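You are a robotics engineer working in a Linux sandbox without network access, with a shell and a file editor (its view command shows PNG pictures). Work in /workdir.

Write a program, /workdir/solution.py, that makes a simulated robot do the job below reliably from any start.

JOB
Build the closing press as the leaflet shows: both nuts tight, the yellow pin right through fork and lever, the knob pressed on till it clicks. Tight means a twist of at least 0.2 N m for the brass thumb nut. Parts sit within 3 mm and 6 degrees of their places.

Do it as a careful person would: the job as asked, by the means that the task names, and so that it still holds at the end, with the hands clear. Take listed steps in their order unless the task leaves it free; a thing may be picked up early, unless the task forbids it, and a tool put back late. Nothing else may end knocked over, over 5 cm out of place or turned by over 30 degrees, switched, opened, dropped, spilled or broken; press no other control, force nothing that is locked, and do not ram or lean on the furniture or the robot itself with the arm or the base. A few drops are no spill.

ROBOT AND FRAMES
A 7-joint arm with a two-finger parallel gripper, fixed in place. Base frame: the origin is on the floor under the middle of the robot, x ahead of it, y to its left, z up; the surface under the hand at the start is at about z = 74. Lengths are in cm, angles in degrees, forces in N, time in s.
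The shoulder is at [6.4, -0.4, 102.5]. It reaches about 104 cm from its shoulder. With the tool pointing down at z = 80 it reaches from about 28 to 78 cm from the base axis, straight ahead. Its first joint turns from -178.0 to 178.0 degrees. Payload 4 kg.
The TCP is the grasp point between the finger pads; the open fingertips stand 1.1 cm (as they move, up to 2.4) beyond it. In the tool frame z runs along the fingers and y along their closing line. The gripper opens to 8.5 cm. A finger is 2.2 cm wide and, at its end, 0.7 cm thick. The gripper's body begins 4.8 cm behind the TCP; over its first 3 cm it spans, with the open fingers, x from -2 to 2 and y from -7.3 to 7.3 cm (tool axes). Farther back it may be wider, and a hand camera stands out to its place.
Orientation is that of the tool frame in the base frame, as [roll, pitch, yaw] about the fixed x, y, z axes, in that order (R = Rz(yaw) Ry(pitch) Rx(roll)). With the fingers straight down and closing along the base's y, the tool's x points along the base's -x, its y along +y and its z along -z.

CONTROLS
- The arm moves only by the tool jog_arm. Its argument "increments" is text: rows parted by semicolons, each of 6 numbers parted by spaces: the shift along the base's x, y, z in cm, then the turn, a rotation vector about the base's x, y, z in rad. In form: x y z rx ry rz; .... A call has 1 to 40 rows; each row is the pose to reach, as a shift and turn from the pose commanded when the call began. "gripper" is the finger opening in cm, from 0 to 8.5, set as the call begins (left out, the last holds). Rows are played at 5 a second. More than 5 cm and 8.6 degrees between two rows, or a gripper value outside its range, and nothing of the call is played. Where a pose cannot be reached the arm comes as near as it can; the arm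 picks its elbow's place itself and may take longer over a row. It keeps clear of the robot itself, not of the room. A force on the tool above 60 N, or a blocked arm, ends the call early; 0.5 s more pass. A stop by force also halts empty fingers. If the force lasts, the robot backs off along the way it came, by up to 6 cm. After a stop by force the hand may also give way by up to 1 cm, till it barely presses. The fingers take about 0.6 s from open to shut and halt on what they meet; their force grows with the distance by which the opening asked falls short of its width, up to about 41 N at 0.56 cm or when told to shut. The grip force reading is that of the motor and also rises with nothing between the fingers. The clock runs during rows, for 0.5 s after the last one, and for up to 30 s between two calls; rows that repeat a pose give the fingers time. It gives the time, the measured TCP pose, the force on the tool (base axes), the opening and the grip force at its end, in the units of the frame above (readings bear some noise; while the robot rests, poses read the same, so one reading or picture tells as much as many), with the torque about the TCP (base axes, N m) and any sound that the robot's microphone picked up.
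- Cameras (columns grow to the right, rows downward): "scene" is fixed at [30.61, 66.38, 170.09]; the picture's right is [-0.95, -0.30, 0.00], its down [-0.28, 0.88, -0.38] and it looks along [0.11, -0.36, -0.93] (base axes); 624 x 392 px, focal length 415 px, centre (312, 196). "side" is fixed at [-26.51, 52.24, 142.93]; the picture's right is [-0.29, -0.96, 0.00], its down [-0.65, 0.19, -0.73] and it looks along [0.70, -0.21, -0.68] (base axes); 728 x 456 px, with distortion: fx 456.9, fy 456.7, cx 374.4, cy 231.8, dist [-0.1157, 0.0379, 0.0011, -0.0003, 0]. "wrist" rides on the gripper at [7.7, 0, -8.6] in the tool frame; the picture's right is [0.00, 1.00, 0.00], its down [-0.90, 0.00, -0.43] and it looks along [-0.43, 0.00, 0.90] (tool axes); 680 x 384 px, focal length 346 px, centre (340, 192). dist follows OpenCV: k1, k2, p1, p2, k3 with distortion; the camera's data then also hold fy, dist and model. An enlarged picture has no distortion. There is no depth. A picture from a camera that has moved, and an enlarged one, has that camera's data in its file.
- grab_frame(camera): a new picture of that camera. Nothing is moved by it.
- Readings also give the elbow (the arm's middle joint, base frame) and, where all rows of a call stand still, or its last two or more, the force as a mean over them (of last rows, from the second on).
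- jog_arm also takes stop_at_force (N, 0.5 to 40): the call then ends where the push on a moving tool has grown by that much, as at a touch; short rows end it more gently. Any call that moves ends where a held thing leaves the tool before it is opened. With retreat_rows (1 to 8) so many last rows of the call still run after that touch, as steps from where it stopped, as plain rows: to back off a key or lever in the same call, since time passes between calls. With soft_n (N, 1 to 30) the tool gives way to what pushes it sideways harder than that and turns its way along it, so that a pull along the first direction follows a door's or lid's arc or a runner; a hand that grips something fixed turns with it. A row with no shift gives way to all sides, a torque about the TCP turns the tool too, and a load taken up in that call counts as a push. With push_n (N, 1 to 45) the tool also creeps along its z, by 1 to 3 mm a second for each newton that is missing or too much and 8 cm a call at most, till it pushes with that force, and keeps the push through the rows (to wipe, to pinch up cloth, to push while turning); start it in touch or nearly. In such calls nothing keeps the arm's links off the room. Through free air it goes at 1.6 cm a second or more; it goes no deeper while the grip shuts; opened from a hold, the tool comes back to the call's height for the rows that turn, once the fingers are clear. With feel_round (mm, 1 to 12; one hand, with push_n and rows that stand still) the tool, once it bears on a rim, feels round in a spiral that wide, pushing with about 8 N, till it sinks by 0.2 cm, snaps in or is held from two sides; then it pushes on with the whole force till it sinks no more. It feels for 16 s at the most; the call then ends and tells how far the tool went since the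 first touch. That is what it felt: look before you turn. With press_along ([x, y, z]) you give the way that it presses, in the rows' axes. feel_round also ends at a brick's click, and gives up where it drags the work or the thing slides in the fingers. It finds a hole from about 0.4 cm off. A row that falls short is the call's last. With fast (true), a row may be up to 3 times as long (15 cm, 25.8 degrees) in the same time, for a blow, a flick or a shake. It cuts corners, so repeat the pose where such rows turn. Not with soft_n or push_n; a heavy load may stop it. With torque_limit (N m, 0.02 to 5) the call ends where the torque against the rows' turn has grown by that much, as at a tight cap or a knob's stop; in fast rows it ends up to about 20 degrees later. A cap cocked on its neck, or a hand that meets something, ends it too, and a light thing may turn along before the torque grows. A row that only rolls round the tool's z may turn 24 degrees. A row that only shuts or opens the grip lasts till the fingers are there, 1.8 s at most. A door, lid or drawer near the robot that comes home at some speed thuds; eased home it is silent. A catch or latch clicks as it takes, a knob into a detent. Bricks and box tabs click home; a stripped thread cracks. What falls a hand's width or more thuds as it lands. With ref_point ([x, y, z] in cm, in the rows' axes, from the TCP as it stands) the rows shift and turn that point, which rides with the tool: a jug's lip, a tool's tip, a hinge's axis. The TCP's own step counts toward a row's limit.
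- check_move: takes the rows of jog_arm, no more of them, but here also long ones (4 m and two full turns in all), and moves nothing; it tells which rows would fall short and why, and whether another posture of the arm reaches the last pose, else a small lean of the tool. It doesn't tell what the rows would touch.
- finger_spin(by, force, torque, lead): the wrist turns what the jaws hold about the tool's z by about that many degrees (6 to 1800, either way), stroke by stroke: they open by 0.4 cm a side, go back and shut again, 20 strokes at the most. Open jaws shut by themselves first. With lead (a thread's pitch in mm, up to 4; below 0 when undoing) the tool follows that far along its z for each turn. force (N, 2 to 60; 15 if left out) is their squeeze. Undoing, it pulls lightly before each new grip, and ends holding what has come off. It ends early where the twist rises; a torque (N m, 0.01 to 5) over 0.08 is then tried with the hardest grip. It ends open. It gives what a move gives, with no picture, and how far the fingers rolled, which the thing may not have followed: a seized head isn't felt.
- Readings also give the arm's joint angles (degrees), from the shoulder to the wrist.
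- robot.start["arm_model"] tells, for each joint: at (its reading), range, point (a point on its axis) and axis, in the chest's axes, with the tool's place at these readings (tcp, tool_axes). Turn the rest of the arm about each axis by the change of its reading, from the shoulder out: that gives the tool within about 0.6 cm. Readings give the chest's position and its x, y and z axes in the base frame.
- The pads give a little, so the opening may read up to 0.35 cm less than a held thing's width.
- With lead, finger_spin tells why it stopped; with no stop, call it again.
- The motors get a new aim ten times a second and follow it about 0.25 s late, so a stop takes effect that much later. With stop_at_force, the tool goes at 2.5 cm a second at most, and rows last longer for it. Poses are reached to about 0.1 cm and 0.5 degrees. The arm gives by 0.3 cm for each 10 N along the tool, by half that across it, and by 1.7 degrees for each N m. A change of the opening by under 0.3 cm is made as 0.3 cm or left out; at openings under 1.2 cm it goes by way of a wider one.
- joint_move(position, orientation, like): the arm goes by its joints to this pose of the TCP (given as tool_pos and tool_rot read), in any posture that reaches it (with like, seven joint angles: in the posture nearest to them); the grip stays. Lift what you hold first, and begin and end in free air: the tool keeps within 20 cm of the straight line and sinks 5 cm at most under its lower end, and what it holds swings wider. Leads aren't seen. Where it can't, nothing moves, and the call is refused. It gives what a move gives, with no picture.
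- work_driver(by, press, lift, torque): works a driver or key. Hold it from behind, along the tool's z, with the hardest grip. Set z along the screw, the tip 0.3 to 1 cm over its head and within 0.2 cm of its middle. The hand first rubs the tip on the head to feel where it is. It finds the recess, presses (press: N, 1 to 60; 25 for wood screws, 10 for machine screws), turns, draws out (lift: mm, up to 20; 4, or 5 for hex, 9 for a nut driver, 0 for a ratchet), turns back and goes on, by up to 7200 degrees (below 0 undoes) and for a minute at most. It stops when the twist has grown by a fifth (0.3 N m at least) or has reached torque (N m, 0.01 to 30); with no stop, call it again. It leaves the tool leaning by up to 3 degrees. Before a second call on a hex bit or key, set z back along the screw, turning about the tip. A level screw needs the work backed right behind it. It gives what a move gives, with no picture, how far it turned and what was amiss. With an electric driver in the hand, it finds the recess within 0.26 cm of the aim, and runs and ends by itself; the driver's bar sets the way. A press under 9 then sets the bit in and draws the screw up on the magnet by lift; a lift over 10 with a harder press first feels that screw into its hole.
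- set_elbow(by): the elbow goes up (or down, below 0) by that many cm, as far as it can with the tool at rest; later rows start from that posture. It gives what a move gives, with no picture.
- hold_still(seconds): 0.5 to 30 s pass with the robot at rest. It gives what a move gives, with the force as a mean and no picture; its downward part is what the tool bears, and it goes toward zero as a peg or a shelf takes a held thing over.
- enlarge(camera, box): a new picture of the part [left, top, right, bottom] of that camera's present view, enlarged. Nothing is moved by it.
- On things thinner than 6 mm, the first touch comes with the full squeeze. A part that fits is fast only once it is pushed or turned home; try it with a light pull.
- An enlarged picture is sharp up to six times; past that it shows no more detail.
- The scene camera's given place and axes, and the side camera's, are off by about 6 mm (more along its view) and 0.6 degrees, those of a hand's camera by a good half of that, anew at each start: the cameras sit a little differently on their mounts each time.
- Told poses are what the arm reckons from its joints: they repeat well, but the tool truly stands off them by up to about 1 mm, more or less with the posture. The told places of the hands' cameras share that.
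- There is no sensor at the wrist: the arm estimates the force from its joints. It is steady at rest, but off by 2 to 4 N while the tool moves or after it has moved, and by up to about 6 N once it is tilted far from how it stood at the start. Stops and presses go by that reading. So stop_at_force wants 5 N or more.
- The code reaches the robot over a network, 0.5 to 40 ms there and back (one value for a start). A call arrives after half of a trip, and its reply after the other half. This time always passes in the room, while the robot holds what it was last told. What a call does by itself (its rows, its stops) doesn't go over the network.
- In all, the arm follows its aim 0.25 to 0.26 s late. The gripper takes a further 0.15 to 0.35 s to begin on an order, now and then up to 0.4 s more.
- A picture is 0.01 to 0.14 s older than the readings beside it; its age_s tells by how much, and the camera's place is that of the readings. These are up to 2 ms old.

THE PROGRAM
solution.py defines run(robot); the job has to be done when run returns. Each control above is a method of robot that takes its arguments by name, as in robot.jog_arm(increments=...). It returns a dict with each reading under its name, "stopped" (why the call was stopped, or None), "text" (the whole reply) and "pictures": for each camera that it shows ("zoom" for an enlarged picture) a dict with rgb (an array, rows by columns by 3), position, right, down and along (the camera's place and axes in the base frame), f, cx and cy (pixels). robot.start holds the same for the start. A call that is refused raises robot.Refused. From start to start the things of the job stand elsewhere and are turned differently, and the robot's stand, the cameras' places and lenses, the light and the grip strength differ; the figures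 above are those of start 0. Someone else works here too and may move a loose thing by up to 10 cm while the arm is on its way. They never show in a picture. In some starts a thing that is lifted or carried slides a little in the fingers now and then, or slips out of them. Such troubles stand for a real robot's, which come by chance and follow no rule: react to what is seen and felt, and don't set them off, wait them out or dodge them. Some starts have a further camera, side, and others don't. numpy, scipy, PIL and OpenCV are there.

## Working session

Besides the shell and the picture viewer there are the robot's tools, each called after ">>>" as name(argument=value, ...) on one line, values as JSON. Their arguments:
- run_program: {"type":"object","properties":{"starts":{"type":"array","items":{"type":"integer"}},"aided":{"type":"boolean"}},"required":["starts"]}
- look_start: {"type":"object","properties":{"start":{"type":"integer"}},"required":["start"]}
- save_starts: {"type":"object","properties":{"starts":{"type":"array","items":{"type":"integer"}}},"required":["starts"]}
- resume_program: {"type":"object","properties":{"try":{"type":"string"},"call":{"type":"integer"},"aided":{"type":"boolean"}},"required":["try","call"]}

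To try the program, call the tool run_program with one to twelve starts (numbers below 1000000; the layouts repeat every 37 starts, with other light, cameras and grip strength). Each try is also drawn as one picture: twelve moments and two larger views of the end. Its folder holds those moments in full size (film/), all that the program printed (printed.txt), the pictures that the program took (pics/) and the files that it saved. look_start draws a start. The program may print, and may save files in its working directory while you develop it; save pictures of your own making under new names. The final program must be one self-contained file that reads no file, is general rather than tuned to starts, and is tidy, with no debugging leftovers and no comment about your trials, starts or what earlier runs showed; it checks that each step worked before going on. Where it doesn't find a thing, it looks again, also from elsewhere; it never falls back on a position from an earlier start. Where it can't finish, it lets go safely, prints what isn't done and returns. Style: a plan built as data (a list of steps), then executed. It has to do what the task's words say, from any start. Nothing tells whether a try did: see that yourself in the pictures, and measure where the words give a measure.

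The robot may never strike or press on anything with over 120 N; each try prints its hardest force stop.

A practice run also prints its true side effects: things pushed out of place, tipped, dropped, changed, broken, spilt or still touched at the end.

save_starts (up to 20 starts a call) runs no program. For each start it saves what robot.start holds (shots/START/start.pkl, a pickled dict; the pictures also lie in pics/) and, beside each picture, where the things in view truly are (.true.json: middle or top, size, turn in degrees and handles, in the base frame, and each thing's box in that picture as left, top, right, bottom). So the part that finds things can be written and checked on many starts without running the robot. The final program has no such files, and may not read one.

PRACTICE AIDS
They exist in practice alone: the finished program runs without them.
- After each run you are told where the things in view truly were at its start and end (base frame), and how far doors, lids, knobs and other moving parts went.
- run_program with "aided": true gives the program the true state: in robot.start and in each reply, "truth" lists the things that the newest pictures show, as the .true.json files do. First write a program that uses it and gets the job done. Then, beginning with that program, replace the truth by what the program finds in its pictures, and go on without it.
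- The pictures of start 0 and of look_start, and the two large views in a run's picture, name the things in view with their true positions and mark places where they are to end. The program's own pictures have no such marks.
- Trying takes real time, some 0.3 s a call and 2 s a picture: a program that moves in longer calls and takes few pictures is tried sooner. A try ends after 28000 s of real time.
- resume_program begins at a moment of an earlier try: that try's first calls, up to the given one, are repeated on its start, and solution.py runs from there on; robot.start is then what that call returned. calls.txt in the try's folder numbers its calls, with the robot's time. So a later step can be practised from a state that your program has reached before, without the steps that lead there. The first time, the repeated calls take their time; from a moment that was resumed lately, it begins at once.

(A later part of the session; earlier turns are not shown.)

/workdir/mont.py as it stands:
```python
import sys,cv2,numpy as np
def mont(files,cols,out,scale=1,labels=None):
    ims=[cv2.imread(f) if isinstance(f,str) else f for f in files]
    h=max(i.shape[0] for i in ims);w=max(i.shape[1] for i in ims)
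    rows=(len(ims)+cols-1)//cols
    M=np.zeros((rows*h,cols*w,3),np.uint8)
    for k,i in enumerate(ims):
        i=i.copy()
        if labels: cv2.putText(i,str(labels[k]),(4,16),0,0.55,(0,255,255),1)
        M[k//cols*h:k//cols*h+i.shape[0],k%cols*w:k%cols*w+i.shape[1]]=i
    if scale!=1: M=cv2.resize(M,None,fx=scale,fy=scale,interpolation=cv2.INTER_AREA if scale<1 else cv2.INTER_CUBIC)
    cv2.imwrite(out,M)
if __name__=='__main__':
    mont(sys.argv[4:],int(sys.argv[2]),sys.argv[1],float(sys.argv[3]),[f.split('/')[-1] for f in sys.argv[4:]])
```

```bash
cd /workdir && cat src/60_grip.py src/70_build.py; cat x/log.py; cat dev.py; cat show.py
```

```text
# ---------------------------------------------------------------- choosing a grip

PLAY = 1.0  # how much wider than a part the fingers open
MARGINS = np.array([0.12, 0.15, 0.3, 0.4, 0.4, 0.4, 0.4, 0.4, 0.5])  # the least room round each of hand_blocks
LEANS = range(-50, 51, 5)

# tool: the pose that takes the part; in_hand: the part in the tool frame; seat: the part where it is let go.
Grip = namedtuple('Grip', 'cost tool width in_hand seat')


def effort(tool, width, obstacles, table):
    """How awkward a tool pose is, with the fingers round a part of that width; inf where it cannot be."""
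    if not reachable(tool):
        return np.inf
    blocks = hand_blocks(width, width + PLAY)
    ends = blocks.copy()
    ends[:, 1, 0] = -ends[:, 1, 1]
    if tool[2, 3] + (ends * tool[2, :3, None]).min(2).sum(1).min() < table + 0.1:
        return np.inf
    local = apply(inv(tool), obstacles)
    local[:, 1] = np.abs(local[:, 1])
    outside = np.maximum(blocks[:, None, :, 0] - local, local - blocks[:, None, :, 1]).clip(0)
    room = (np.sqrt(np.einsum('ijk,ijk->ij', outside, outside).min(1, initial=99)) / MARGINS).min()
    if room < 1:
        return np.inf
    twist, lean = twist_and_lean(tool)
    stretch = np.linalg.norm(wrist_of(tool))
    return (np.linalg.norm(lean) + 40 / min(room, 5) + 0.02 * abs(twist) + 0.6 * max(abs(twist) - 120, 0)
            + 2 * max(stretch - FARTHEST + 3, NEAREST + 2 - stretch, 0))


def holds(thing, table):
    """The tool poses that have the part between level pads: (tool, width, the part in the tool frame)."""
    part, at = thing
    if part.fold:
        closings = [(s * at[:3, axis], width) for axis, width in part.widths.items() for s in SIDES
                    if abs(at[2, axis]) < 0.2]
    elif at[2, 2] ** 2 > 0.9:
        closings = [(pose(turn=yaw * Z)[:3, 1], part.widths[1]) for yaw in range(0, 360, 15)]
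    else:
        closings = [(s * np.cross(Z, at[:3, 2]), part.widths[1]) for s in SIDES]
    for closing, width in closings:
        y = unit(closing * (X + Y))
        for lean in LEANS:
            tool = np.eye(4)
            tool[:3] = np.column_stack([np.cross(y, -Z), y, -Z, apply(at, part.hold)])
            tool = tool @ pose(turn=lean * Y)
            lowest = tool[2, 3] - 1.1 * abs(np.sin(np.radians(lean))) - PAD_POINT * np.cos(np.radians(lean))
            tool = shifted(tool, max(table + 0.16 - lowest, 0) * Z) @ pose((PAD_POINT - fingertip(width)) * Z)
            in_hand = inv(tool) @ at
            if not part.fold:
                in_hand = in_hand @ pose(turn=np.degrees(np.arctan2(-in_hand[1, 0], in_hand[1, 1])) * Z)
            yield tool, width, in_hand


def best_grip(thing, around, seats, seat_effort, table):
    """The grip that is least awkward at both ends, or None. seat_effort(tool, width) rates the far end."""
    best, far_end = None, {}
    near = around[np.linalg.norm(around - middle_of(thing), axis=1) < 22]
    for tool, width, in_hand in sorted(holds(thing, table), key=lambda hold: hold[0][2, 2]):
        if best and 8 + angle_between(tool[:3, 2], -Z) + 8 > best.cost:
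            break
        cost = effort(tool, width, near, table)
        if np.isfinite(cost):
            key = tuple(np.round(in_hand, 2).flat)
            if key not in far_end:
                far_end[key] = min(((seat_effort(seat @ inv(in_hand), width), k) for k, seat in enumerate(seats)))
            more, index = far_end[key]
            if cost + more < (best.cost if best else np.inf):
                best = Grip(cost + more, tool, width, in_hand, seats[index])
    return best
# ---------------------------------------------------------------- building

TOUCH = 7  # N: a guarded move ends here


def variants(part, seat):
    """The poses in which the part fills its seat equally well."""
    return [seat @ pose(turn=turn * Z) for turn in np.arange(0, 360, 360 / (part.fold or 24))]


class Builder:
    """Fetches parts and fits them. `held` is the part in the fingers, with its pose in the tool frame."""

    def __init__(self, robot):
        self.hand = Hand(robot)
        self.bench = Bench(self.hand)
        self.held, self.width = None, None

    @property
    def table(self):
        return self.bench.frame[2, 3]

    def host(self, step):
        return next(thing for thing in self.bench.built if thing.part is step.host)

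    def press_skin(self):
        return np.vstack([body_of(thing).skin() for thing in self.bench.built])

    def find(self, part, wanted):
        for again in range(3):
            if again:
                self.bench.survey(wanted)
            for thing in [t for t in self.bench.loose if t.part is part]:
                found, around = self.bench.examine(thing)
                if found:
                    return found, around
        raise Trouble(f'the {part.name} is not to be seen')

    def fetch(self, step, wanted):
        """Ends with the part in the fingers, held so that it can go into its seat. Gives the seat, in the host's frame."""
        host, press = self.host(step).pose, self.press_skin()

        def seat_effort(tool, width):
            if angle_between(tool[:3, 2], -Z) > step.lean:
                return np.inf
            sight = 25 * (1 - tool[:3, 0] @ host[:3, :3] @ step.camera) if step.camera is not None else 0
            return effort(tool, width, press, self.table) + sight

        for _ in range(3):
            thing, around = self.find(step.part, wanted)
            grip = best_grip(thing, around, variants(step.part, host @ step.seat), seat_effort, self.table)
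            if grip:
                self.take(thing, grip)
                return inv(host) @ grip.seat
            raise Trouble('no grip')

    def take(self, thing, grip):
        hand, part = self.hand, thing.part
        top = body_of(thing).skin()[:, 2].max()
        tips = apply(grip.tool, fingertip(grip.width) * Z)
        rise = (min(top - tips[2], 3) + 1.8) * Z
        hand.travel(shifted(grip.tool, rise), gripper=grip.width + PLAY)
        view = hand.close_up(body_of(thing).skin(), 1.2)
        others = [hand.fingers(), *(body_of(t) for t in self.bench.built)]
        turn = 0 if thing.pose[2, 2] ** 2 > 0.9 and not part.fold else 2
        fit = fit_body([view], body_of(thing), (0.25, 0.25, 0, 0, 0, turn), others, pivot=pose(middle_of(thing)))
        if fit.score < 0.45 or colour_share([view], Body(part.solids, fit.pose), others) < 0.2:
            raise Trouble(f'the {part.name} is no longer where it was')
        tool = fit.pose @ inv(thing.pose) @ grip.tool
        hand.move(shifted(tool, rise))
        if not hand.move(tool, step=0.5, stop_at_force=TOUCH):
            raise Trouble(f'the fingers met something on the way to the {part.name}')
        hand.settle(tool, 0.06)
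        hand.grip(0)
        if not -0.45 < hand.opening - grip.width < 0.2:
            raise Trouble(f'the fingers missed the {part.name}')
        self.bench.loose = [other for other in self.bench.loose if other is not thing]
        self.held, self.width = Thing(part, grip.in_hand), hand.opening
        hand.move(shifted(hand.aim, 1.5 * Z), step=0.8)
        self.check_hold()

    def carried(self):
        return Thing(self.held.part, self.hand.tool @ self.held.pose)

    def check_hold(self):
        """Makes sure that the part is still in the fingers, and measures how it sits there."""
        hand, part = self.hand, self.held.part
        if hand.opening < self.width - 0.4:
            self.held = None
            raise Trouble(f'the {part.name} slipped out of the fingers')
        body = body_of(self.carried())
        view = hand.close_up(body.skin())
        others = [hand.fingers(), *(body_of(t) for t in self.bench.built)]
        pivot = hand.tool @ pose((fingertip(self.width) - PAD_POINT) * Z)
        fit = fit_body([view], body, (0.3, 0.04, 0.3, 0.3, 3, 0.5), others, pivot=pivot)
        self.held = Thing(part, inv(hand.tool) @ fit.pose)

    def sight_host(self, step):
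        """The host's pose as the hand's camera sees it from here."""
        hand, host = self.hand, self.host(step)
        view = hand.close_up(body_of(host).skin())
        others = [hand.fingers(), body_of(self.carried()), *(body_of(t) for t in self.bench.built if t is not host)]
        fit = fit_body([view], body_of(host), (0.1, 0.1, 0.1, 0, 0, 0.4), others)
        return fit.pose if fit.score > 0.5 else host.pose

    def line_up(self, step, seat):
        """Brings the part just short of where it enters. Gives the tool pose that has it home, and the way out."""
        hand, host = self.hand, self.host(step).pose
        out = (host @ seat)[:3, 2]
        hand.travel(shifted(host @ seat @ inv(self.held.pose), (step.entry + 1.2) * out))
        self.check_hold()
        home = self.sight_host(step) @ seat @ inv(self.held.pose)
        hand.move(shifted(home, (step.entry + 0.8) * out))
        hand.move(shifted(home, (step.entry + 0.3) * out), step=0.25, stop_at_force=TOUCH)
        hand.settle(shifted(home, (step.entry + 0.3) * out))
        return home, out

    def advance(self, home, out, until, force=TOUCH, step=0.3):
        """Goes in along the axis, at the most till `until` is left. Gives what is left to go."""
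        hand = self.hand
        hand.move(shifted(hand.aim, (until - (hand.aim - home)[:3, 3] @ out) * out), step=step, stop_at_force=force)
        return (hand.tool - home)[:3, 3] @ out

    def let_go(self):
        hand = self.hand
        hand.grip(self.width + PLAY)
        self.held = None
        hand.move(shifted(hand.aim, 2.5 * Z), step=1)

    def slide_in(self, step, seat):
        home, out = self.line_up(step, seat)
        left = self.advance(home, out, -0.15)
        note('left', left)
        if left > 0.4:
            raise Trouble(f'the {step.part.name} stuck')
        self.let_go()

    def inspect(self, step, seat):
        """Looks at the fitted part from two sides and takes it into the press if it sits where it should."""
        bench, hand = self.bench, self.hand
        thing = Thing(step.part, self.host(step).pose @ seat)
        side = np.sign(hand.reply['joint angles'][6]) or 1
        views = [bench.look(middle_of(thing), side * 70, 24, gripper=WIDE_OPEN),
                 bench.look(middle_of(thing), side * 40, 26, -45 * Y)]
        others = [body_of(t) for t in bench.built]
        fit = fit_body(views, body_of(thing), (0.15, 0.15, 0.4, 2, 2, 2), others, pivot=pose(middle_of(thing)))
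        bench.built.append(Thing(step.part, thing.pose))


# seat: the part's pose in the frame of its host; entry: how far it travels from where it enters to its seat;
# lean: how far the tool may lean there; camera: the side, in the host's frame, from which the seat shows best.
Step = namedtuple('Step', 'name part host seat entry fit lean camera', defaults=(Builder.slide_in, 50, None))

PLAN = [
    Step('die into the pocket', DIE, BASE, pose((0, 0, 1.0)), 0.6),
    Step('left spring', SPRING, BASE, pose((-POST_X, 0, PLATE)), 11.1),
    Step('right spring', SPRING, BASE, pose((POST_X, 0, PLATE)), 11.1),
    Step('ram bar onto the posts', RAM, BASE, pose((0, 0, 6.1)), 6.6),
    Step('punch into the ram bar', PUNCH, RAM, pose((0, 0, -1.4)), 2.8),
    Step('left spacer', SPACER, BASE, pose((-POST_X, 0, 7.5)), 5.2),
    Step('right spacer', SPACER, BASE, pose((POST_X, 0, 7.5)), 5.2),
    Step('bridge onto the posts', BRIDGE, BASE, pose((0, 0, 9.6)), 3.1),
]


def run(robot):
    builder = Builder(robot)
    builder.bench.find_base()
    builder.bench.survey([step.part for step in PLAN] + [NUT, NUT, ROD, LEVER, PIN, KNOB])
    for index, step in enumerate(PLAN):
        note('STEP', step.name)
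        seat = builder.fetch(step, [s.part for s in PLAN[index:]])
        step.fit(builder, step, seat)
        builder.inspect(step, seat)
import pickle as _pickle, sys as _sys, time as _time, traceback as _tb
np.set_printoptions(precision=3, suppress=True, linewidth=200)
_log = open('log.txt', 'w', buffering=1)
_S = dict(calls=0, pics=0, fits=[], builder=None, truth=None)
def note(*a):
    print(*[np.round(x, 3) if isinstance(x, (float, np.ndarray)) else x for x in a], file=_log)
_KIND = {'brass die': DIE, 'ram bar': RAM, 'black punch': PUNCH, 'blue bridge': BRIDGE, 'push rod': ROD, 'steel lever': LEVER,
         'yellow pivot pin': PIN, 'return spring': SPRING, 'red spacer': SPACER, 'black ball knob': KNOB, 'brass thumb nut': NUT}
_CENTRE = {'die': (0, 0, 1.1), 'ram bar': (0, 0, .7), 'punch': (0, 0, 1.9), 'bridge': (0, 1.75, 2.5), 'push rod': (0, 0, 1.95), 'lever': (0, -5.25, 1.35),
           'pin': (0, 0, 1.9), 'spring': (0, 0, 2.25), 'spacer': (0, 0, 1.05), 'knob': (0, 0, 1.25), 'thumb nut': (0, 0, .75)}
def _truth_of(part, at):
    c = apply(at, _CENTRE[part.name]); T = [t for t in _S['truth'] or [] if _KIND.get(t['name']) is part]
    if not T: return ''
    t = min(T, key=lambda t: np.linalg.norm(c - t['centre']))
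    return f"truth-fit {np.round(t['centre'] - c, 2)} tilt {t.get('tilt')} yaw {t.get('yaw')}"
class _Robot:
    def __init__(s, r): s.r = r; s.start = r.start; s.Refused = r.Refused
    def __getattr__(s, n):
        def f(**k):
            r = getattr(s.r, n)(**k); _S['calls'] += 1
            if r.get('truth'): _S['truth'] = r['truth']
            if n == 'enlarge': _S['pics'] += 1
            elif n != 'check_move':
                who = '<'.join(fr.name for fr in _tb.extract_stack()[-2:-7:-1] if fr.name not in ('jog', 'move', 'call', 'run', 'f', '_run'))
                extra = {a: b for a, b in k.items() if a != 'increments'}
                std = ('stopped', 'text', 'time_s', 'tool_pos', 'tool_rot', 'wrist_force', 'moment', 'width', 'grasp_force', 'joint angles', 'elbow', 'truth', 'pictures', 'chest position', 'chest axes', "joints allow a turn about the tool's z of")
                odd = {a: b for a, b in r.items() if a not in std}
                if 'look' not in who or r['stopped'] or odd:
                    note(f"  #{_S['calls']} t{r['time_s']:.0f} {n if n != 'jog_arm' else ''} {who} {extra or ''} p{r['tool_pos']} F{r['wrist_force']} w{r['width']} q3={r['joint angles'][2]:.0f} q7={r['joint angles'][6]:.0f}", r['stopped'] or '', odd or '')
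            return r
        return f
_View_init = View.__init__
def _vi(s, *a, **k): _View_init(s, *a, **k); s.number = _S['pics']
View.__init__ = _vi
_fit_body = fit_body
def _name(solids): return next((p for p in [BASE] + PLAINEST_FIRST if p.solids is solids), None)
def fit_body(views, body, spread, others=(), rounds=2, pivot=None):
    fit = _fit_body(views, body, spread, others, rounds, pivot)
    who = _sys._getframe(1).f_code.co_name; part = _name(body.solids)
    if who != 'calibrate':
        pv = pose(body.pose[:3, 3]) if pivot is None else pivot; d = inv(pv) @ fit.pose @ inv(body.pose) @ pv
        note(f" fit{len(_S['fits'])} {who} {part and part.name} score {fit.score:.2f} n{fit.count} d{d[:3, 3].round(2)} r{turn_of(d).round(1)}", _truth_of(part, fit.pose) if part and part is not BASE else '')
        _S['fits'].append(dict(who=who, part=part and part.name, pics=[v.number for v in views], cams=[v.pose for v in views], grey=views[0].grey, pose=body.pose, spread=spread, pivot=pivot, fit=tuple(fit),
                               others=[((_name(o.solids).name if _name(o.solids) else _S['builder'].hand.opening), o.pose) for o in others]))
    return fit
_B_init = Builder.__init__
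def _bi(s, r): _B_init(s, r); _S['builder'] = s
Builder.__init__ = _bi
_best = best_grip
def best_grip(thing, around, *a):
    t = _time.process_time(); g = _best(thing, around, *a)
    if g: note(' grip cost %.0f' % g.cost, 'pick', [np.round(v) for v in twist_and_lean(g.tool)], 'place', [np.round(v) for v in twist_and_lean(g.seat @ inv(g.in_hand))], 'r', np.linalg.norm((g.tool[:3, 3] - SHOULDER_AT)[:2]), len(around), 'cpu', _time.process_time() - t)
    else: note(' no grip'); _pickle.dump((thing.part.name, thing.pose, around), open('nogrip.pkl', 'wb'))
    return g
_T_init = Trouble.__init__
def _ti(s, *a): note('TROUBLE', *a); Exception.__init__(s, *a)
Trouble.__init__ = _ti
_run = run
def run(robot):
    t = _time.time()
    try: _run(_Robot(robot))
    except Trouble as e: print('Trouble', e)
    finally:
        b = _S['builder']
        _pickle.dump(dict(fits=_S['fits'], frame=b.bench.frame, mount=b.hand.mount), open('fits.pkl', 'wb'))
        print('real', round(_time.time() - t), 'cpu', round(_time.process_time()), 'pics', _S['pics'])
import glob,json,pickle,os,sys
import numpy as np
np.set_printoptions(precision=3,suppress=True,linewidth=170)
for _f in sorted(glob.glob('/workdir/src/*.py')): exec(compile(open(_f).read(),_f,'exec'))
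from mont import mont
def loadpic(f):
    j=json.load(open(f[:-3]+'json')); j['rgb']=cv2.imread(f)[:,:,::-1].copy(); return j
def load(f,mount=None,grey=None): return View(loadpic(f),mount,grey)
def draw(view,bodies,others=(),k=1,im=None,col=(0,255,255)):
    if im is None: im=cv2.resize(view.rgb[:,:,::-1],None,fx=k,fy=k,interpolation=cv2.INTER_CUBIC)
    for b in bodies:
        e=Edges(view,b,others,3)
        if not len(e.points): continue
        o,w=e.match(np.zeros(len(e.points)),1.6)
        for p,ww in zip(e.pixels,w):
            cv2.circle(im,tuple(np.rint(((p+0.5)*k-0.5)*8).astype(int).tolist()),7,col if ww>0.2 else (255,0,255),-1,cv2.LINE_AA,3)
    return im
import inspect
def shape_fit(views,fn,P,pspread,mount=None,fixed=(),sig=0.1,iters=5,others=(),per_view=0.02):
    allp={k:v.default for k,v in inspect.signature(fn).parameters.items()}
    names=[k for k in allp if k not in fixed]
    d=np.array([allp[k] for k in names],float); ps=np.maximum(np.array(pspread,float),1e-5)
    nv=len(views); offs=np.zeros((nv,3)); cams=[v.pose for v in views]
    mk=lambda d: fn(**{**allp,**dict(zip(names,d))})
    for it in range(iters):
        S=mk(d);E=[];J=[];idx=[]
        for k,v in enumerate(views):
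            v.pose=shifted(cams[k],offs[k]); e=Edges(v,Body(S,P),others,8,900)
            if not len(e.points): continue
            eye=apply(inv(P),v.eye); step=max(3/v.scale(P[:3,3]),sum(s.half.sum() for s in S if s.drawn)*3/900)
            al=lambda S:np.vstack([s.outline(eye,step)[0] for s in S if s.drawn])
            A=al(S); j=np.array([np.argmin(np.abs(A-p).sum(1)) for p in e.points]); cols=[]
            for h in np.eye(len(d))*1e-6:
                B=al(mk(d+h)); sg=1
                if len(B)!=len(A): B=al(mk(d-h)); sg=-1
                cols.append(sg*(B[j]-A[j])/1e-6 if len(B)==len(A) else 0*A[j])
            E.append(e);idx.append(k);J.append(np.stack(cols,-1))
        def travel(x):
            P2=P@pose(x[:3],x[3:6]); o=x[6+len(d):].reshape(-1,3)
            return [((e.view.project(apply(P2,e.points+j@x[6:6+len(d)]),shifted(cams[k],offs[k]+o[k]))-e.pixels)*e.normals).sum(1) for e,j,k in zip(E,J,idx)]
        sp=np.r_[ps,np.full(len(d),sig),np.full(3*nv,max(per_view,1e-5))]
        x=refine(E,travel,np.zeros(len(sp)),sp,(4,3,2,1.5,1) if it<2 else (1.5,1,0.8))
        P=P@pose(x[:3],x[3:6]); d=d+x[6:6+len(d)]; offs+=x[6+len(d):].reshape(-1,3)
    for k,v in enumerate(views): v.pose=shifted(cams[k],offs[k])
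    print({k:round(float(a),3) for k,a in zip(names,d)},' pose',P[:3,3],turn_of(P))
    return mk(d),P
KIND={'brass die':DIE,'ram bar':RAM,'black punch':PUNCH,'blue bridge':BRIDGE,'push rod':ROD,'steel lever':LEVER,'yellow pivot pin':PIN,'return spring':SPRING,'red spacer':SPACER,'black ball knob':KNOB,'brass thumb nut':NUT}
def truth_pose(t,z=74.0):
    k=KIND[t['name']]; P=pose([*t['centre'][:2],z],t['yaw']*Z)
    if k is BRIDGE: P=P@pose(-1.75*Y)
    if k is LEVER: P=P@pose(5.25*Y)
    if k is PIN: P=P@PIN.rests[0]
    return P
def survey_of(run):
    S=pickle.load(open(f'/workdir/runs/{run}/state.pkl','rb'))
    fs=sorted(glob.glob(f'/workdir/runs/{run}/pics/*zoom.png'))
    S['views']=[load(f,S['mount']) for f in fs[-12:]]; S['cal']=[load(f,S['mount']) for f in fs[-19:-13]]
    g=np.median([np.median(v.tones(v.project(apply(S['frame'],[(x,y,1.6) for x in(-3,0,3) for y in(-3,3)]))),0) for v in S['cal']],0)
    for v in S['views']+S['cal']: v.grey=g
    S['parts']=[(KIND[t['name']],truth_pose(t,S['frame'][2,3])) for t in S['truth'] if t['name'] in KIND]
    return S
"""show.py run idx... : overlays of logged fits"""
from dev import *
PARTS={p.name:p for p in [BASE]+PLAINEST_FIRST}
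def fingers_body(w,P):
    h=Hand.__new__(Hand); h.opening=w; h.tool=P; return h.fingers()
def getfit(run,i):
    D=pickle.load(open(f'/workdir/runs/{run}/fits.pkl','rb')); f=D['fits'][i]
    fs=sorted(glob.glob(f'/workdir/runs/{run}/pics/*zoom.png'),key=lambda s:int(os.path.basename(s).split('_')[0]))
    V=[]
    for n,c in zip(f['pics'],f['cams']):
        v=load(fs[n-1],None,f['grey']); v.pose=c; V.append(v)
    O=[Body(PARTS[n].solids,p) if isinstance(n,str) else fingers_body(n,p) for n,p in f['others']]
    return f,V,O,PARTS[f['part']]
if __name__=='__main__':
    run=sys.argv[1]; ims=[];lab=[]
    for a in sys.argv[2:]:
        if '_' in a: run=a; continue
        f,V,O,part=getfit(run,int(a))
        for v in V: ims.append(draw(v,[Body(part.solids,f['fit'][0])],O)); lab.append(f"{run} {a} {f['who']} {f['fit'][1]:.2f}")
    mont(ims,3,'/workdir/v/a.png',1,lab)
```

View /workdir/v/leaf.png

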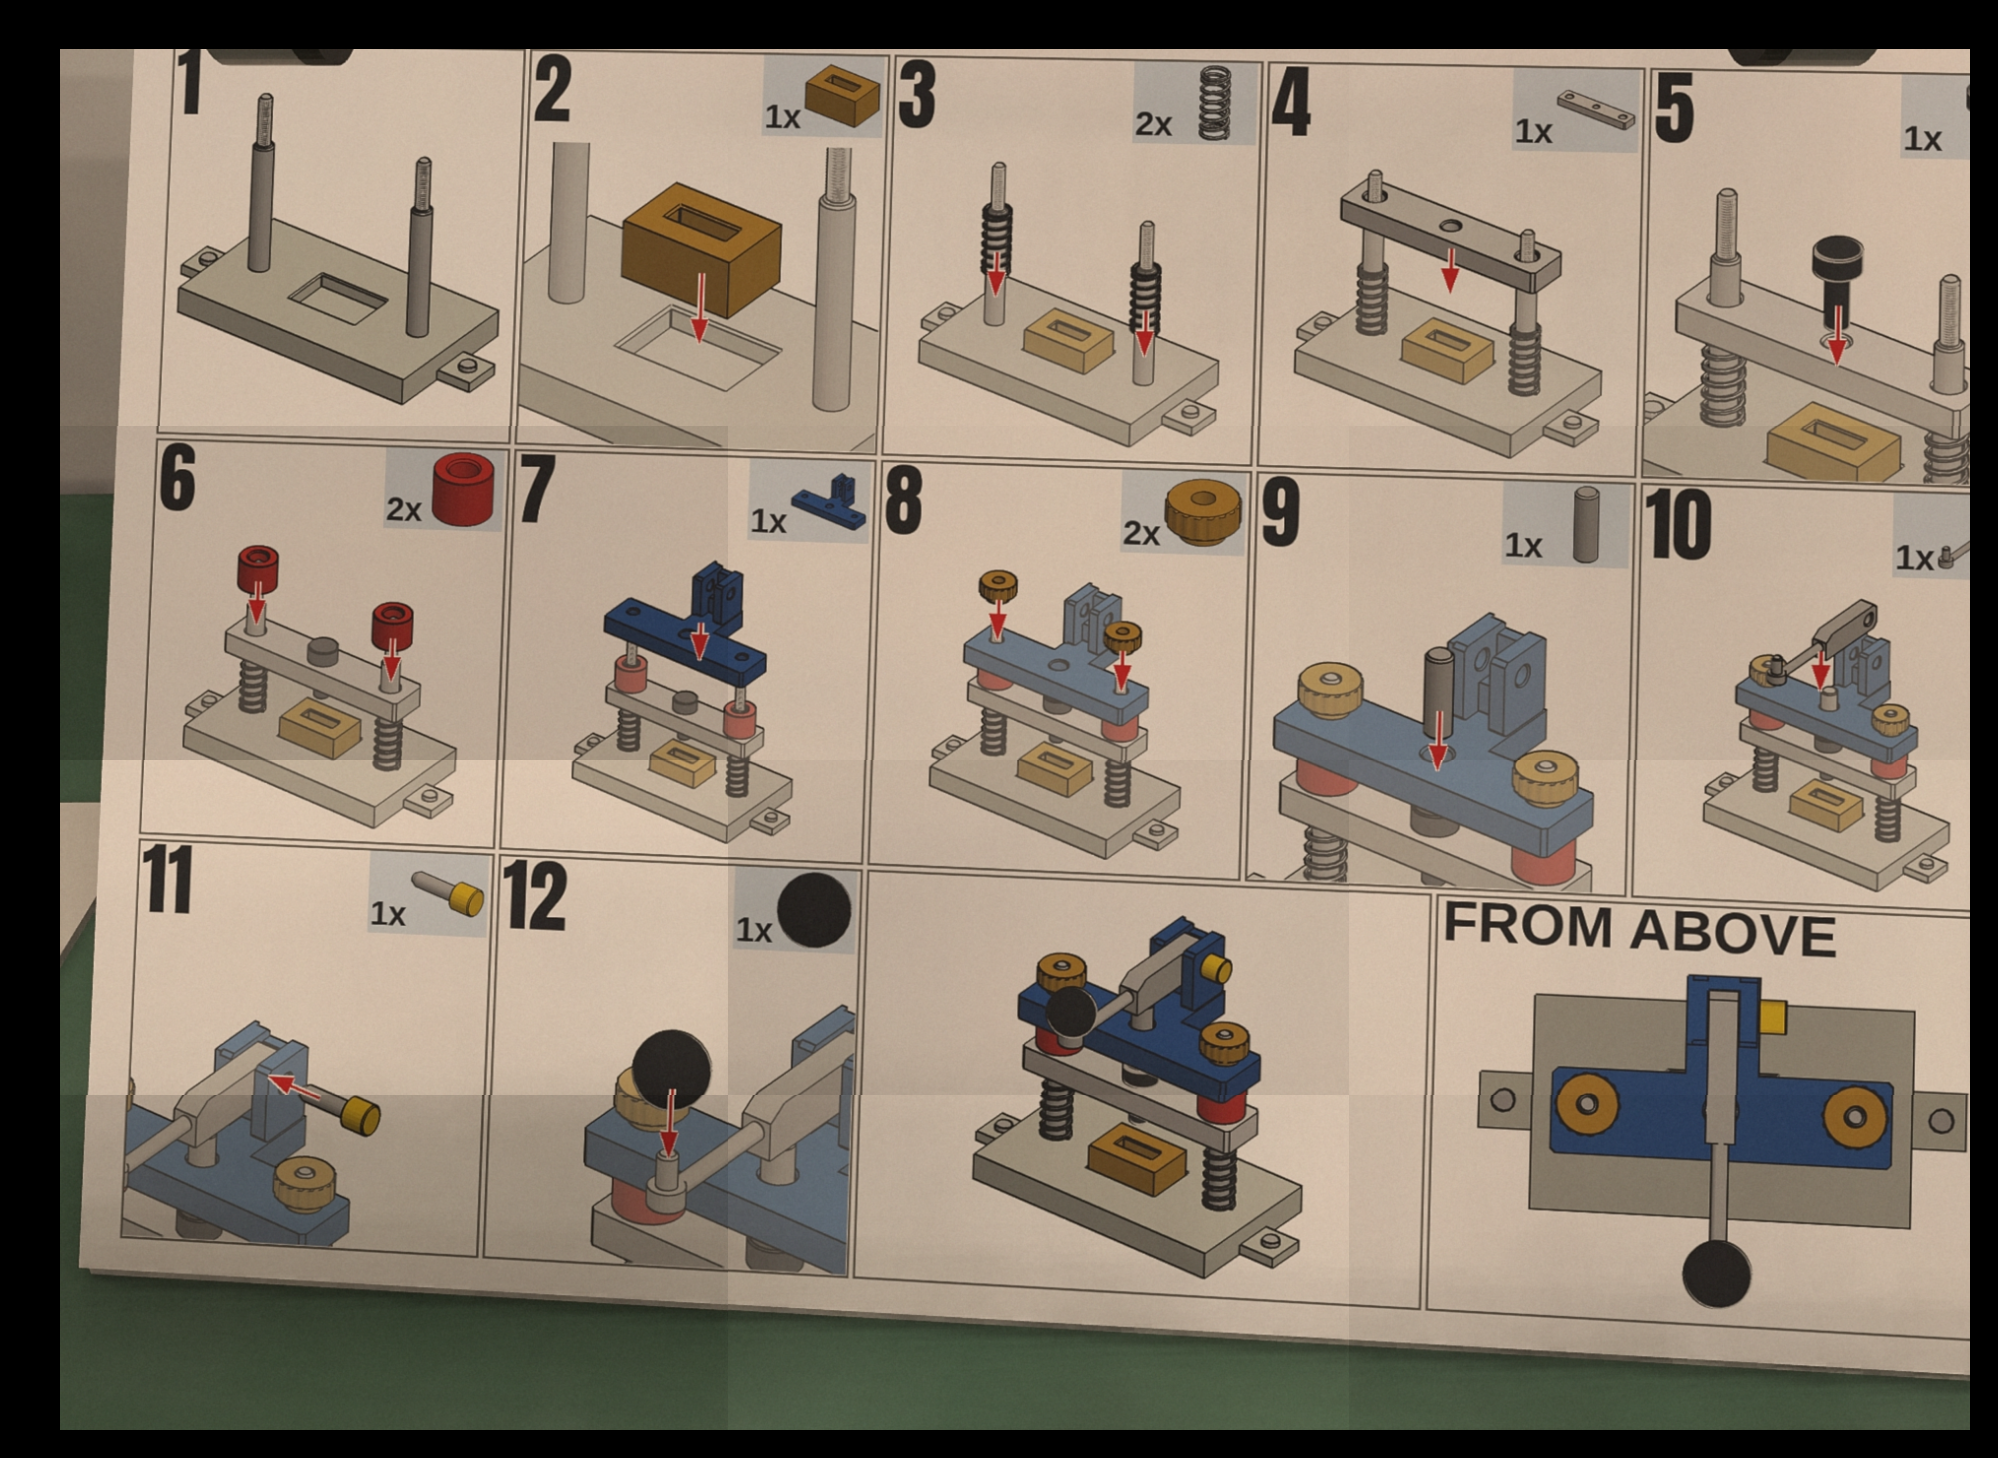

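```bash
cd /workdir && ls runs && cat runs/012_start3/log.txt | cut -c1-260 && ls runs/012_start3 && cat mont.py
```

```text
003_start3
004_start3
005_start3
006_start3
007_start3
008_start10
009_start10
010_start13
010_start16
010_start3
011_start0
011_start13
011_start16
011_start20
011_start23
011_start33
011_start7
011_start8
012_start3
013_start3
014_start3
  #1 t3  travel<unfold<find_base {'gripper': 8.5} p[51.94, 2.26, 114.02] F[0.9, -0.5, 1.6] w8.52 q3=110 q7=78  
  #2 t10 joint_move unfold<find_base {'position': [51.94694061020342, 2.2087662987378707, 114.0], 'orientation': [180.0, 0.0, 102.75221016209801], 'like': [np.float64(2.752210162098011), 20, 0, 70, 0, 90, np.float64(100.0)]} p[51.95, 2.15, 113.99] F[-0.2, 0.3,
 fit0 confirm_base base score 0.89 n460 d[0.29 0.17 0.04] r[ 0.   0.  -0.6] 
STEP die into the pocket
 fit1 examine die score 0.85 n524 d[-0.02 -0.07 -0.06] r[ 0.   0.  -0.5] truth-fit [0.08 0.06 0.08] tilt 0 yaw -21.0
 grip cost 64 pick [np.float64(138.0), array([-3., -4.,  0.])] place [np.float64(71.0), array([-5.,  2.,  0.])] r 58.769 8643 cpu 0.153
  #48 t90  travel<take<fetch {'gripper': 4.0} p[60.69, 21.54, 80.16] F[1.0, 0.1, -0.7] w4.05 q3=-2 q7=131  
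 fit2 take die score 0.96 n479 d[0.09 0.05 0.  ] r[ 0.  0. -0.] truth-fit [-0.01  0.01  0.08] tilt 0 yaw -21.0
  #50 t91  take<fetch  p[60.83, 21.6, 80.24] F[0.7, 0.0, -0.8] w4.05 q3=-2 q7=131  
  #51 t92  take<fetch {'stop_at_force': 7} p[60.77, 21.62, 77.42] F[0.9, 0.1, 0.6] w4.05 q3=-2 q7=131  
  #52 t93  settle<take<fetch  p[60.83, 21.48, 77.4] F[0.9, 0.3, 0.7] w4.05 q3=-2 q7=131  
  #53 t94  settle<take<fetch  p[60.76, 21.6, 77.52] F[0.4, -0.7, 0.2] w4.05 q3=-2 q7=131  
  #54 t95  settle<take<fetch  p[60.81, 21.48, 77.37] F[1.1, -0.4, -0.5] w4.05 q3=-2 q7=131  
  #55 t96  grip<take<fetch {'gripper': 0.0} p[60.81, 21.49, 77.37] F[1.4, -0.1, -0.6] w3.0 q3=-2 q7=131  {'mean force': [1.33, -0.17, -0.56]}
  #56 t97  take<fetch  p[60.79, 21.56, 78.91] F[0.5, -0.2, -4.0] w3.0 q3=-2 q7=131  
 fit3 check_hold die score 0.94 n507 d[ 0.05  0.03 -0.07] r[-0.2 -0.6 -0.1] truth-fit [ 0.02 -0.05  0.03] tilt 0 yaw -21.0
  #58 t102  travel<line_up<slide_in  p[50.82, 15.65, 80.16] F[2.0, -0.1, -0.8] w3.0 q3=11 q7=74  
 fit4 check_hold die score 0.90 n188 d[-0.06 -0.01  0.01] r[ 0.1  0.6 -0.1] truth-fit [0.07 0.07 0.09] tilt 1 yaw -90.0
 fit5 sight_host base score 0.92 n271 d[0.08 0.04 0.04] r[ 0.  0. -0.] 
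  #61 t103  line_up<slide_in  p[50.97, 15.68, 79.89] F[0.8, -1.4, -1.1] w3.0 q3=12 q7=72  
  #62 t104  line_up<slide_in {'stop_at_force': 7} p[50.98, 15.71, 79.42] F[0.5, -1.1, -1.0] w3.0 q3=12 q7=72  
  #63 t105  settle<line_up<slide_in  p[51.0, 15.67, 79.34] F[0.9, -1.3, -1.1] w3.0 q3=12 q7=72  
  #64 t106  settle<line_up<slide_in  p[50.85, 15.73, 79.37] F[1.2, -1.3, -1.5] w3.0 q3=12 q7=72  
  #65 t106  settle<line_up<slide_in  p[50.96, 15.59, 79.41] F[1.5, -0.6, -1.7] w3.0 q3=12 q7=72  
  #66 t108  advance<slide_in {'stop_at_force': 7} p[50.97, 15.6, 78.83] F[1.2, 0.1, -1.2] w3.0 q3=12 q7=72 stopped in row 4: the force on the tool changed by as much as was asked; the commanded pose now lies on the row's line, as far along as the tool got {'st
left 0.355
  #67 t110  grip<let_go<slide_in {'gripper': 4.0} p[50.97, 15.6, 78.83] F[1.3, 0.0, 0.8] w4.05 q3=12 q7=72  {'mean force': [1.2, 0.01, 0.52]}
  #68 t111  let_go<slide_in  p[50.96, 15.6, 81.34] F[0.6, 0.5, 0.3] w4.05 q3=12 q7=72  
 fit6 inspect die score 0.97 n265 d[ 0.03 -0.06 -0.33] r[ 0.7 -0.3  0.1] truth-fit [0.08 0.08 0.14] tilt 0 yaw -90.0
STEP left spring
 fit7 examine spring score 0.92 n332 d[-0.04  0.01 -0.05] r[0. 0. 0.] truth-fit [0.03 0.04 0.01] tilt 0 yaw -173.0
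 grip cost 97 pick [np.float64(-58.0), array([-21., -13.,   0.])] place [np.float64(-25.0), array([-11., -23.,   0.])] r 32.908 10464 cpu 0.962
  #79 t128  travel<take<fetch {'gripper': 2.76} p[35.14, 15.25, 82.34] F[0.7, 0.3, -0.1] w2.76 q3=30 q7=-116  
 fit8 take spring score 0.79 n268 d[-0.07  0.08  0.  ] r[0. 0. 0.] truth-fit [ 0.1  -0.05  0.01] tilt 0 yaw -173.0
  #81 t129  take<fetch  p[35.09, 15.37, 82.36] F[0.8, -0.8, 0.0] w2.76 q3=29 q7=-116  
  #82 t131  take<fetch {'stop_at_force': 7} p[35.1, 15.34, 78.98] F[0.7, -0.4, 1.7] w2.76 q3=34 q7=-120  
  #83 t131  settle<take<fetch  p[35.1, 15.34, 79.12] F[0.3, -0.5, 1.6] w2.76 q3=34 q7=-120  
  #84 t132  settle<take<fetch  p[35.15, 15.2, 79.12] F[0.0, -0.4, 1.2] w2.76 q3=34 q7=-120  
  #85 t133  settle<take<fetch  p[35.19, 15.29, 79.0] F[-0.3, -0.1, 1.7] w2.76 q3=34 q7=-120  
  #86 t135  grip<take<fetch {'gripper': 0.0} p[35.19, 15.3, 79.0] F[-0.4, 0.0, 1.8] w1.8 q3=34 q7=-120  {'mean force': [-0.38, 0.03, 1.65]}
  #87 t136  take<fetch  p[35.18, 15.26, 80.55] F[-0.7, 0.2, -0.6] w1.8 q3=32 q7=-118  
 fit9 check_hold spring score 0.78 n237 d[-0.    0.04  0.09] r[ 0.2 -2.9  0.3] truth-fit [ 0.2  -0.02  0.21] tilt 1 yaw -173.0
  #89 t138  travel<line_up<slide_in  p[50.17, 21.06, 93.0] F[0.4, 0.2, -0.3] w1.8 q3=5 q7=-61  
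 fit10 check_hold spring score 0.80 n301 d[-0.07 -0.02  0.07] r[-0.1  2.4 -0.1] truth-fit [ 0.12 -0.03  0.32] tilt 3 yaw -143.0
 fit11 sight_host base score 0.97 n276 d[ 0.03 -0.02  0.06] r[ 0.  0. -0.] 
  #92 t139  line_up<slide_in  p[50.17, 21.09, 92.83] F[-0.3, 0.0, 0.1] w1.8 q3=2 q7=-57  
  #93 t140  line_up<slide_in {'stop_at_force': 7} p[50.21, 21.06, 92.31] F[0.2, 0.2, 0.4] w1.8 q3=3 q7=-57  
  #94 t141  settle<line_up<slide_in  p[50.25, 20.91, 92.32] F[-0.2, 0.1, 0.1] w1.8 q3=3 q7=-57  
  #95 t142  settle<line_up<slide_in  p[50.15, 20.99, 92.32] F[0.5, 0.4, -0.3] w1.8 q3=3 q7=-57  
  #96 t143  settle<line_up<slide_in  p[50.25, 20.97, 92.4] F[0.1, -0.1, -0.4] w1.8 q3=3 q7=-57  
  #97 t146  advance<slide_in {'stop_at_force': 7} p[50.22, 21.0, 88.38] F[0.8, -0.5, -0.4] w1.8 q3=7 q7=-62 stopped in row 16: the force on the tool changed by as much as was asked; the commanded pose now lies on the row's line, as far along as the tool got {'
left 7.432
TROUBLE the spring stuck
calls.txt
film
film.png
fits.pkl
log.txt
pics
printed.txt
solution.py
import sys,cv2,numpy as np
def mont(files,cols,out,scale=1,labels=None):
    ims=[cv2.imread(f) if isinstance(f,str) else f for f in files]
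    h=max(i.shape[0] for i in ims);w=max(i.shape[1] for i in ims)
    rows=(len(ims)+cols-1)//cols
    M=np.zeros((rows*h,cols*w,3),np.uint8)
    for k,i in enumerate(ims):
        i=i.copy()
        if labels: cv2.putText(i,str(labels[k]),(4,16),0,0.55,(0,255,255),1)
        M[k//cols*h:k//cols*h+i.shape[0],k%cols*w:k%cols*w+i.shape[1]]=i
    if scale!=1: M=cv2.resize(M,None,fx=scale,fy=scale,interpolation=cv2.INTER_AREA if scale<1 else cv2.INTER_CUBIC)
    cv2.imwrite(out,M)
if __name__=='__main__':
    mont(sys.argv[4:],int(sys.argv[2]),sys.argv[1],float(sys.argv[3]),[f.split('/')[-1] for f in sys.argv[4:]])
```

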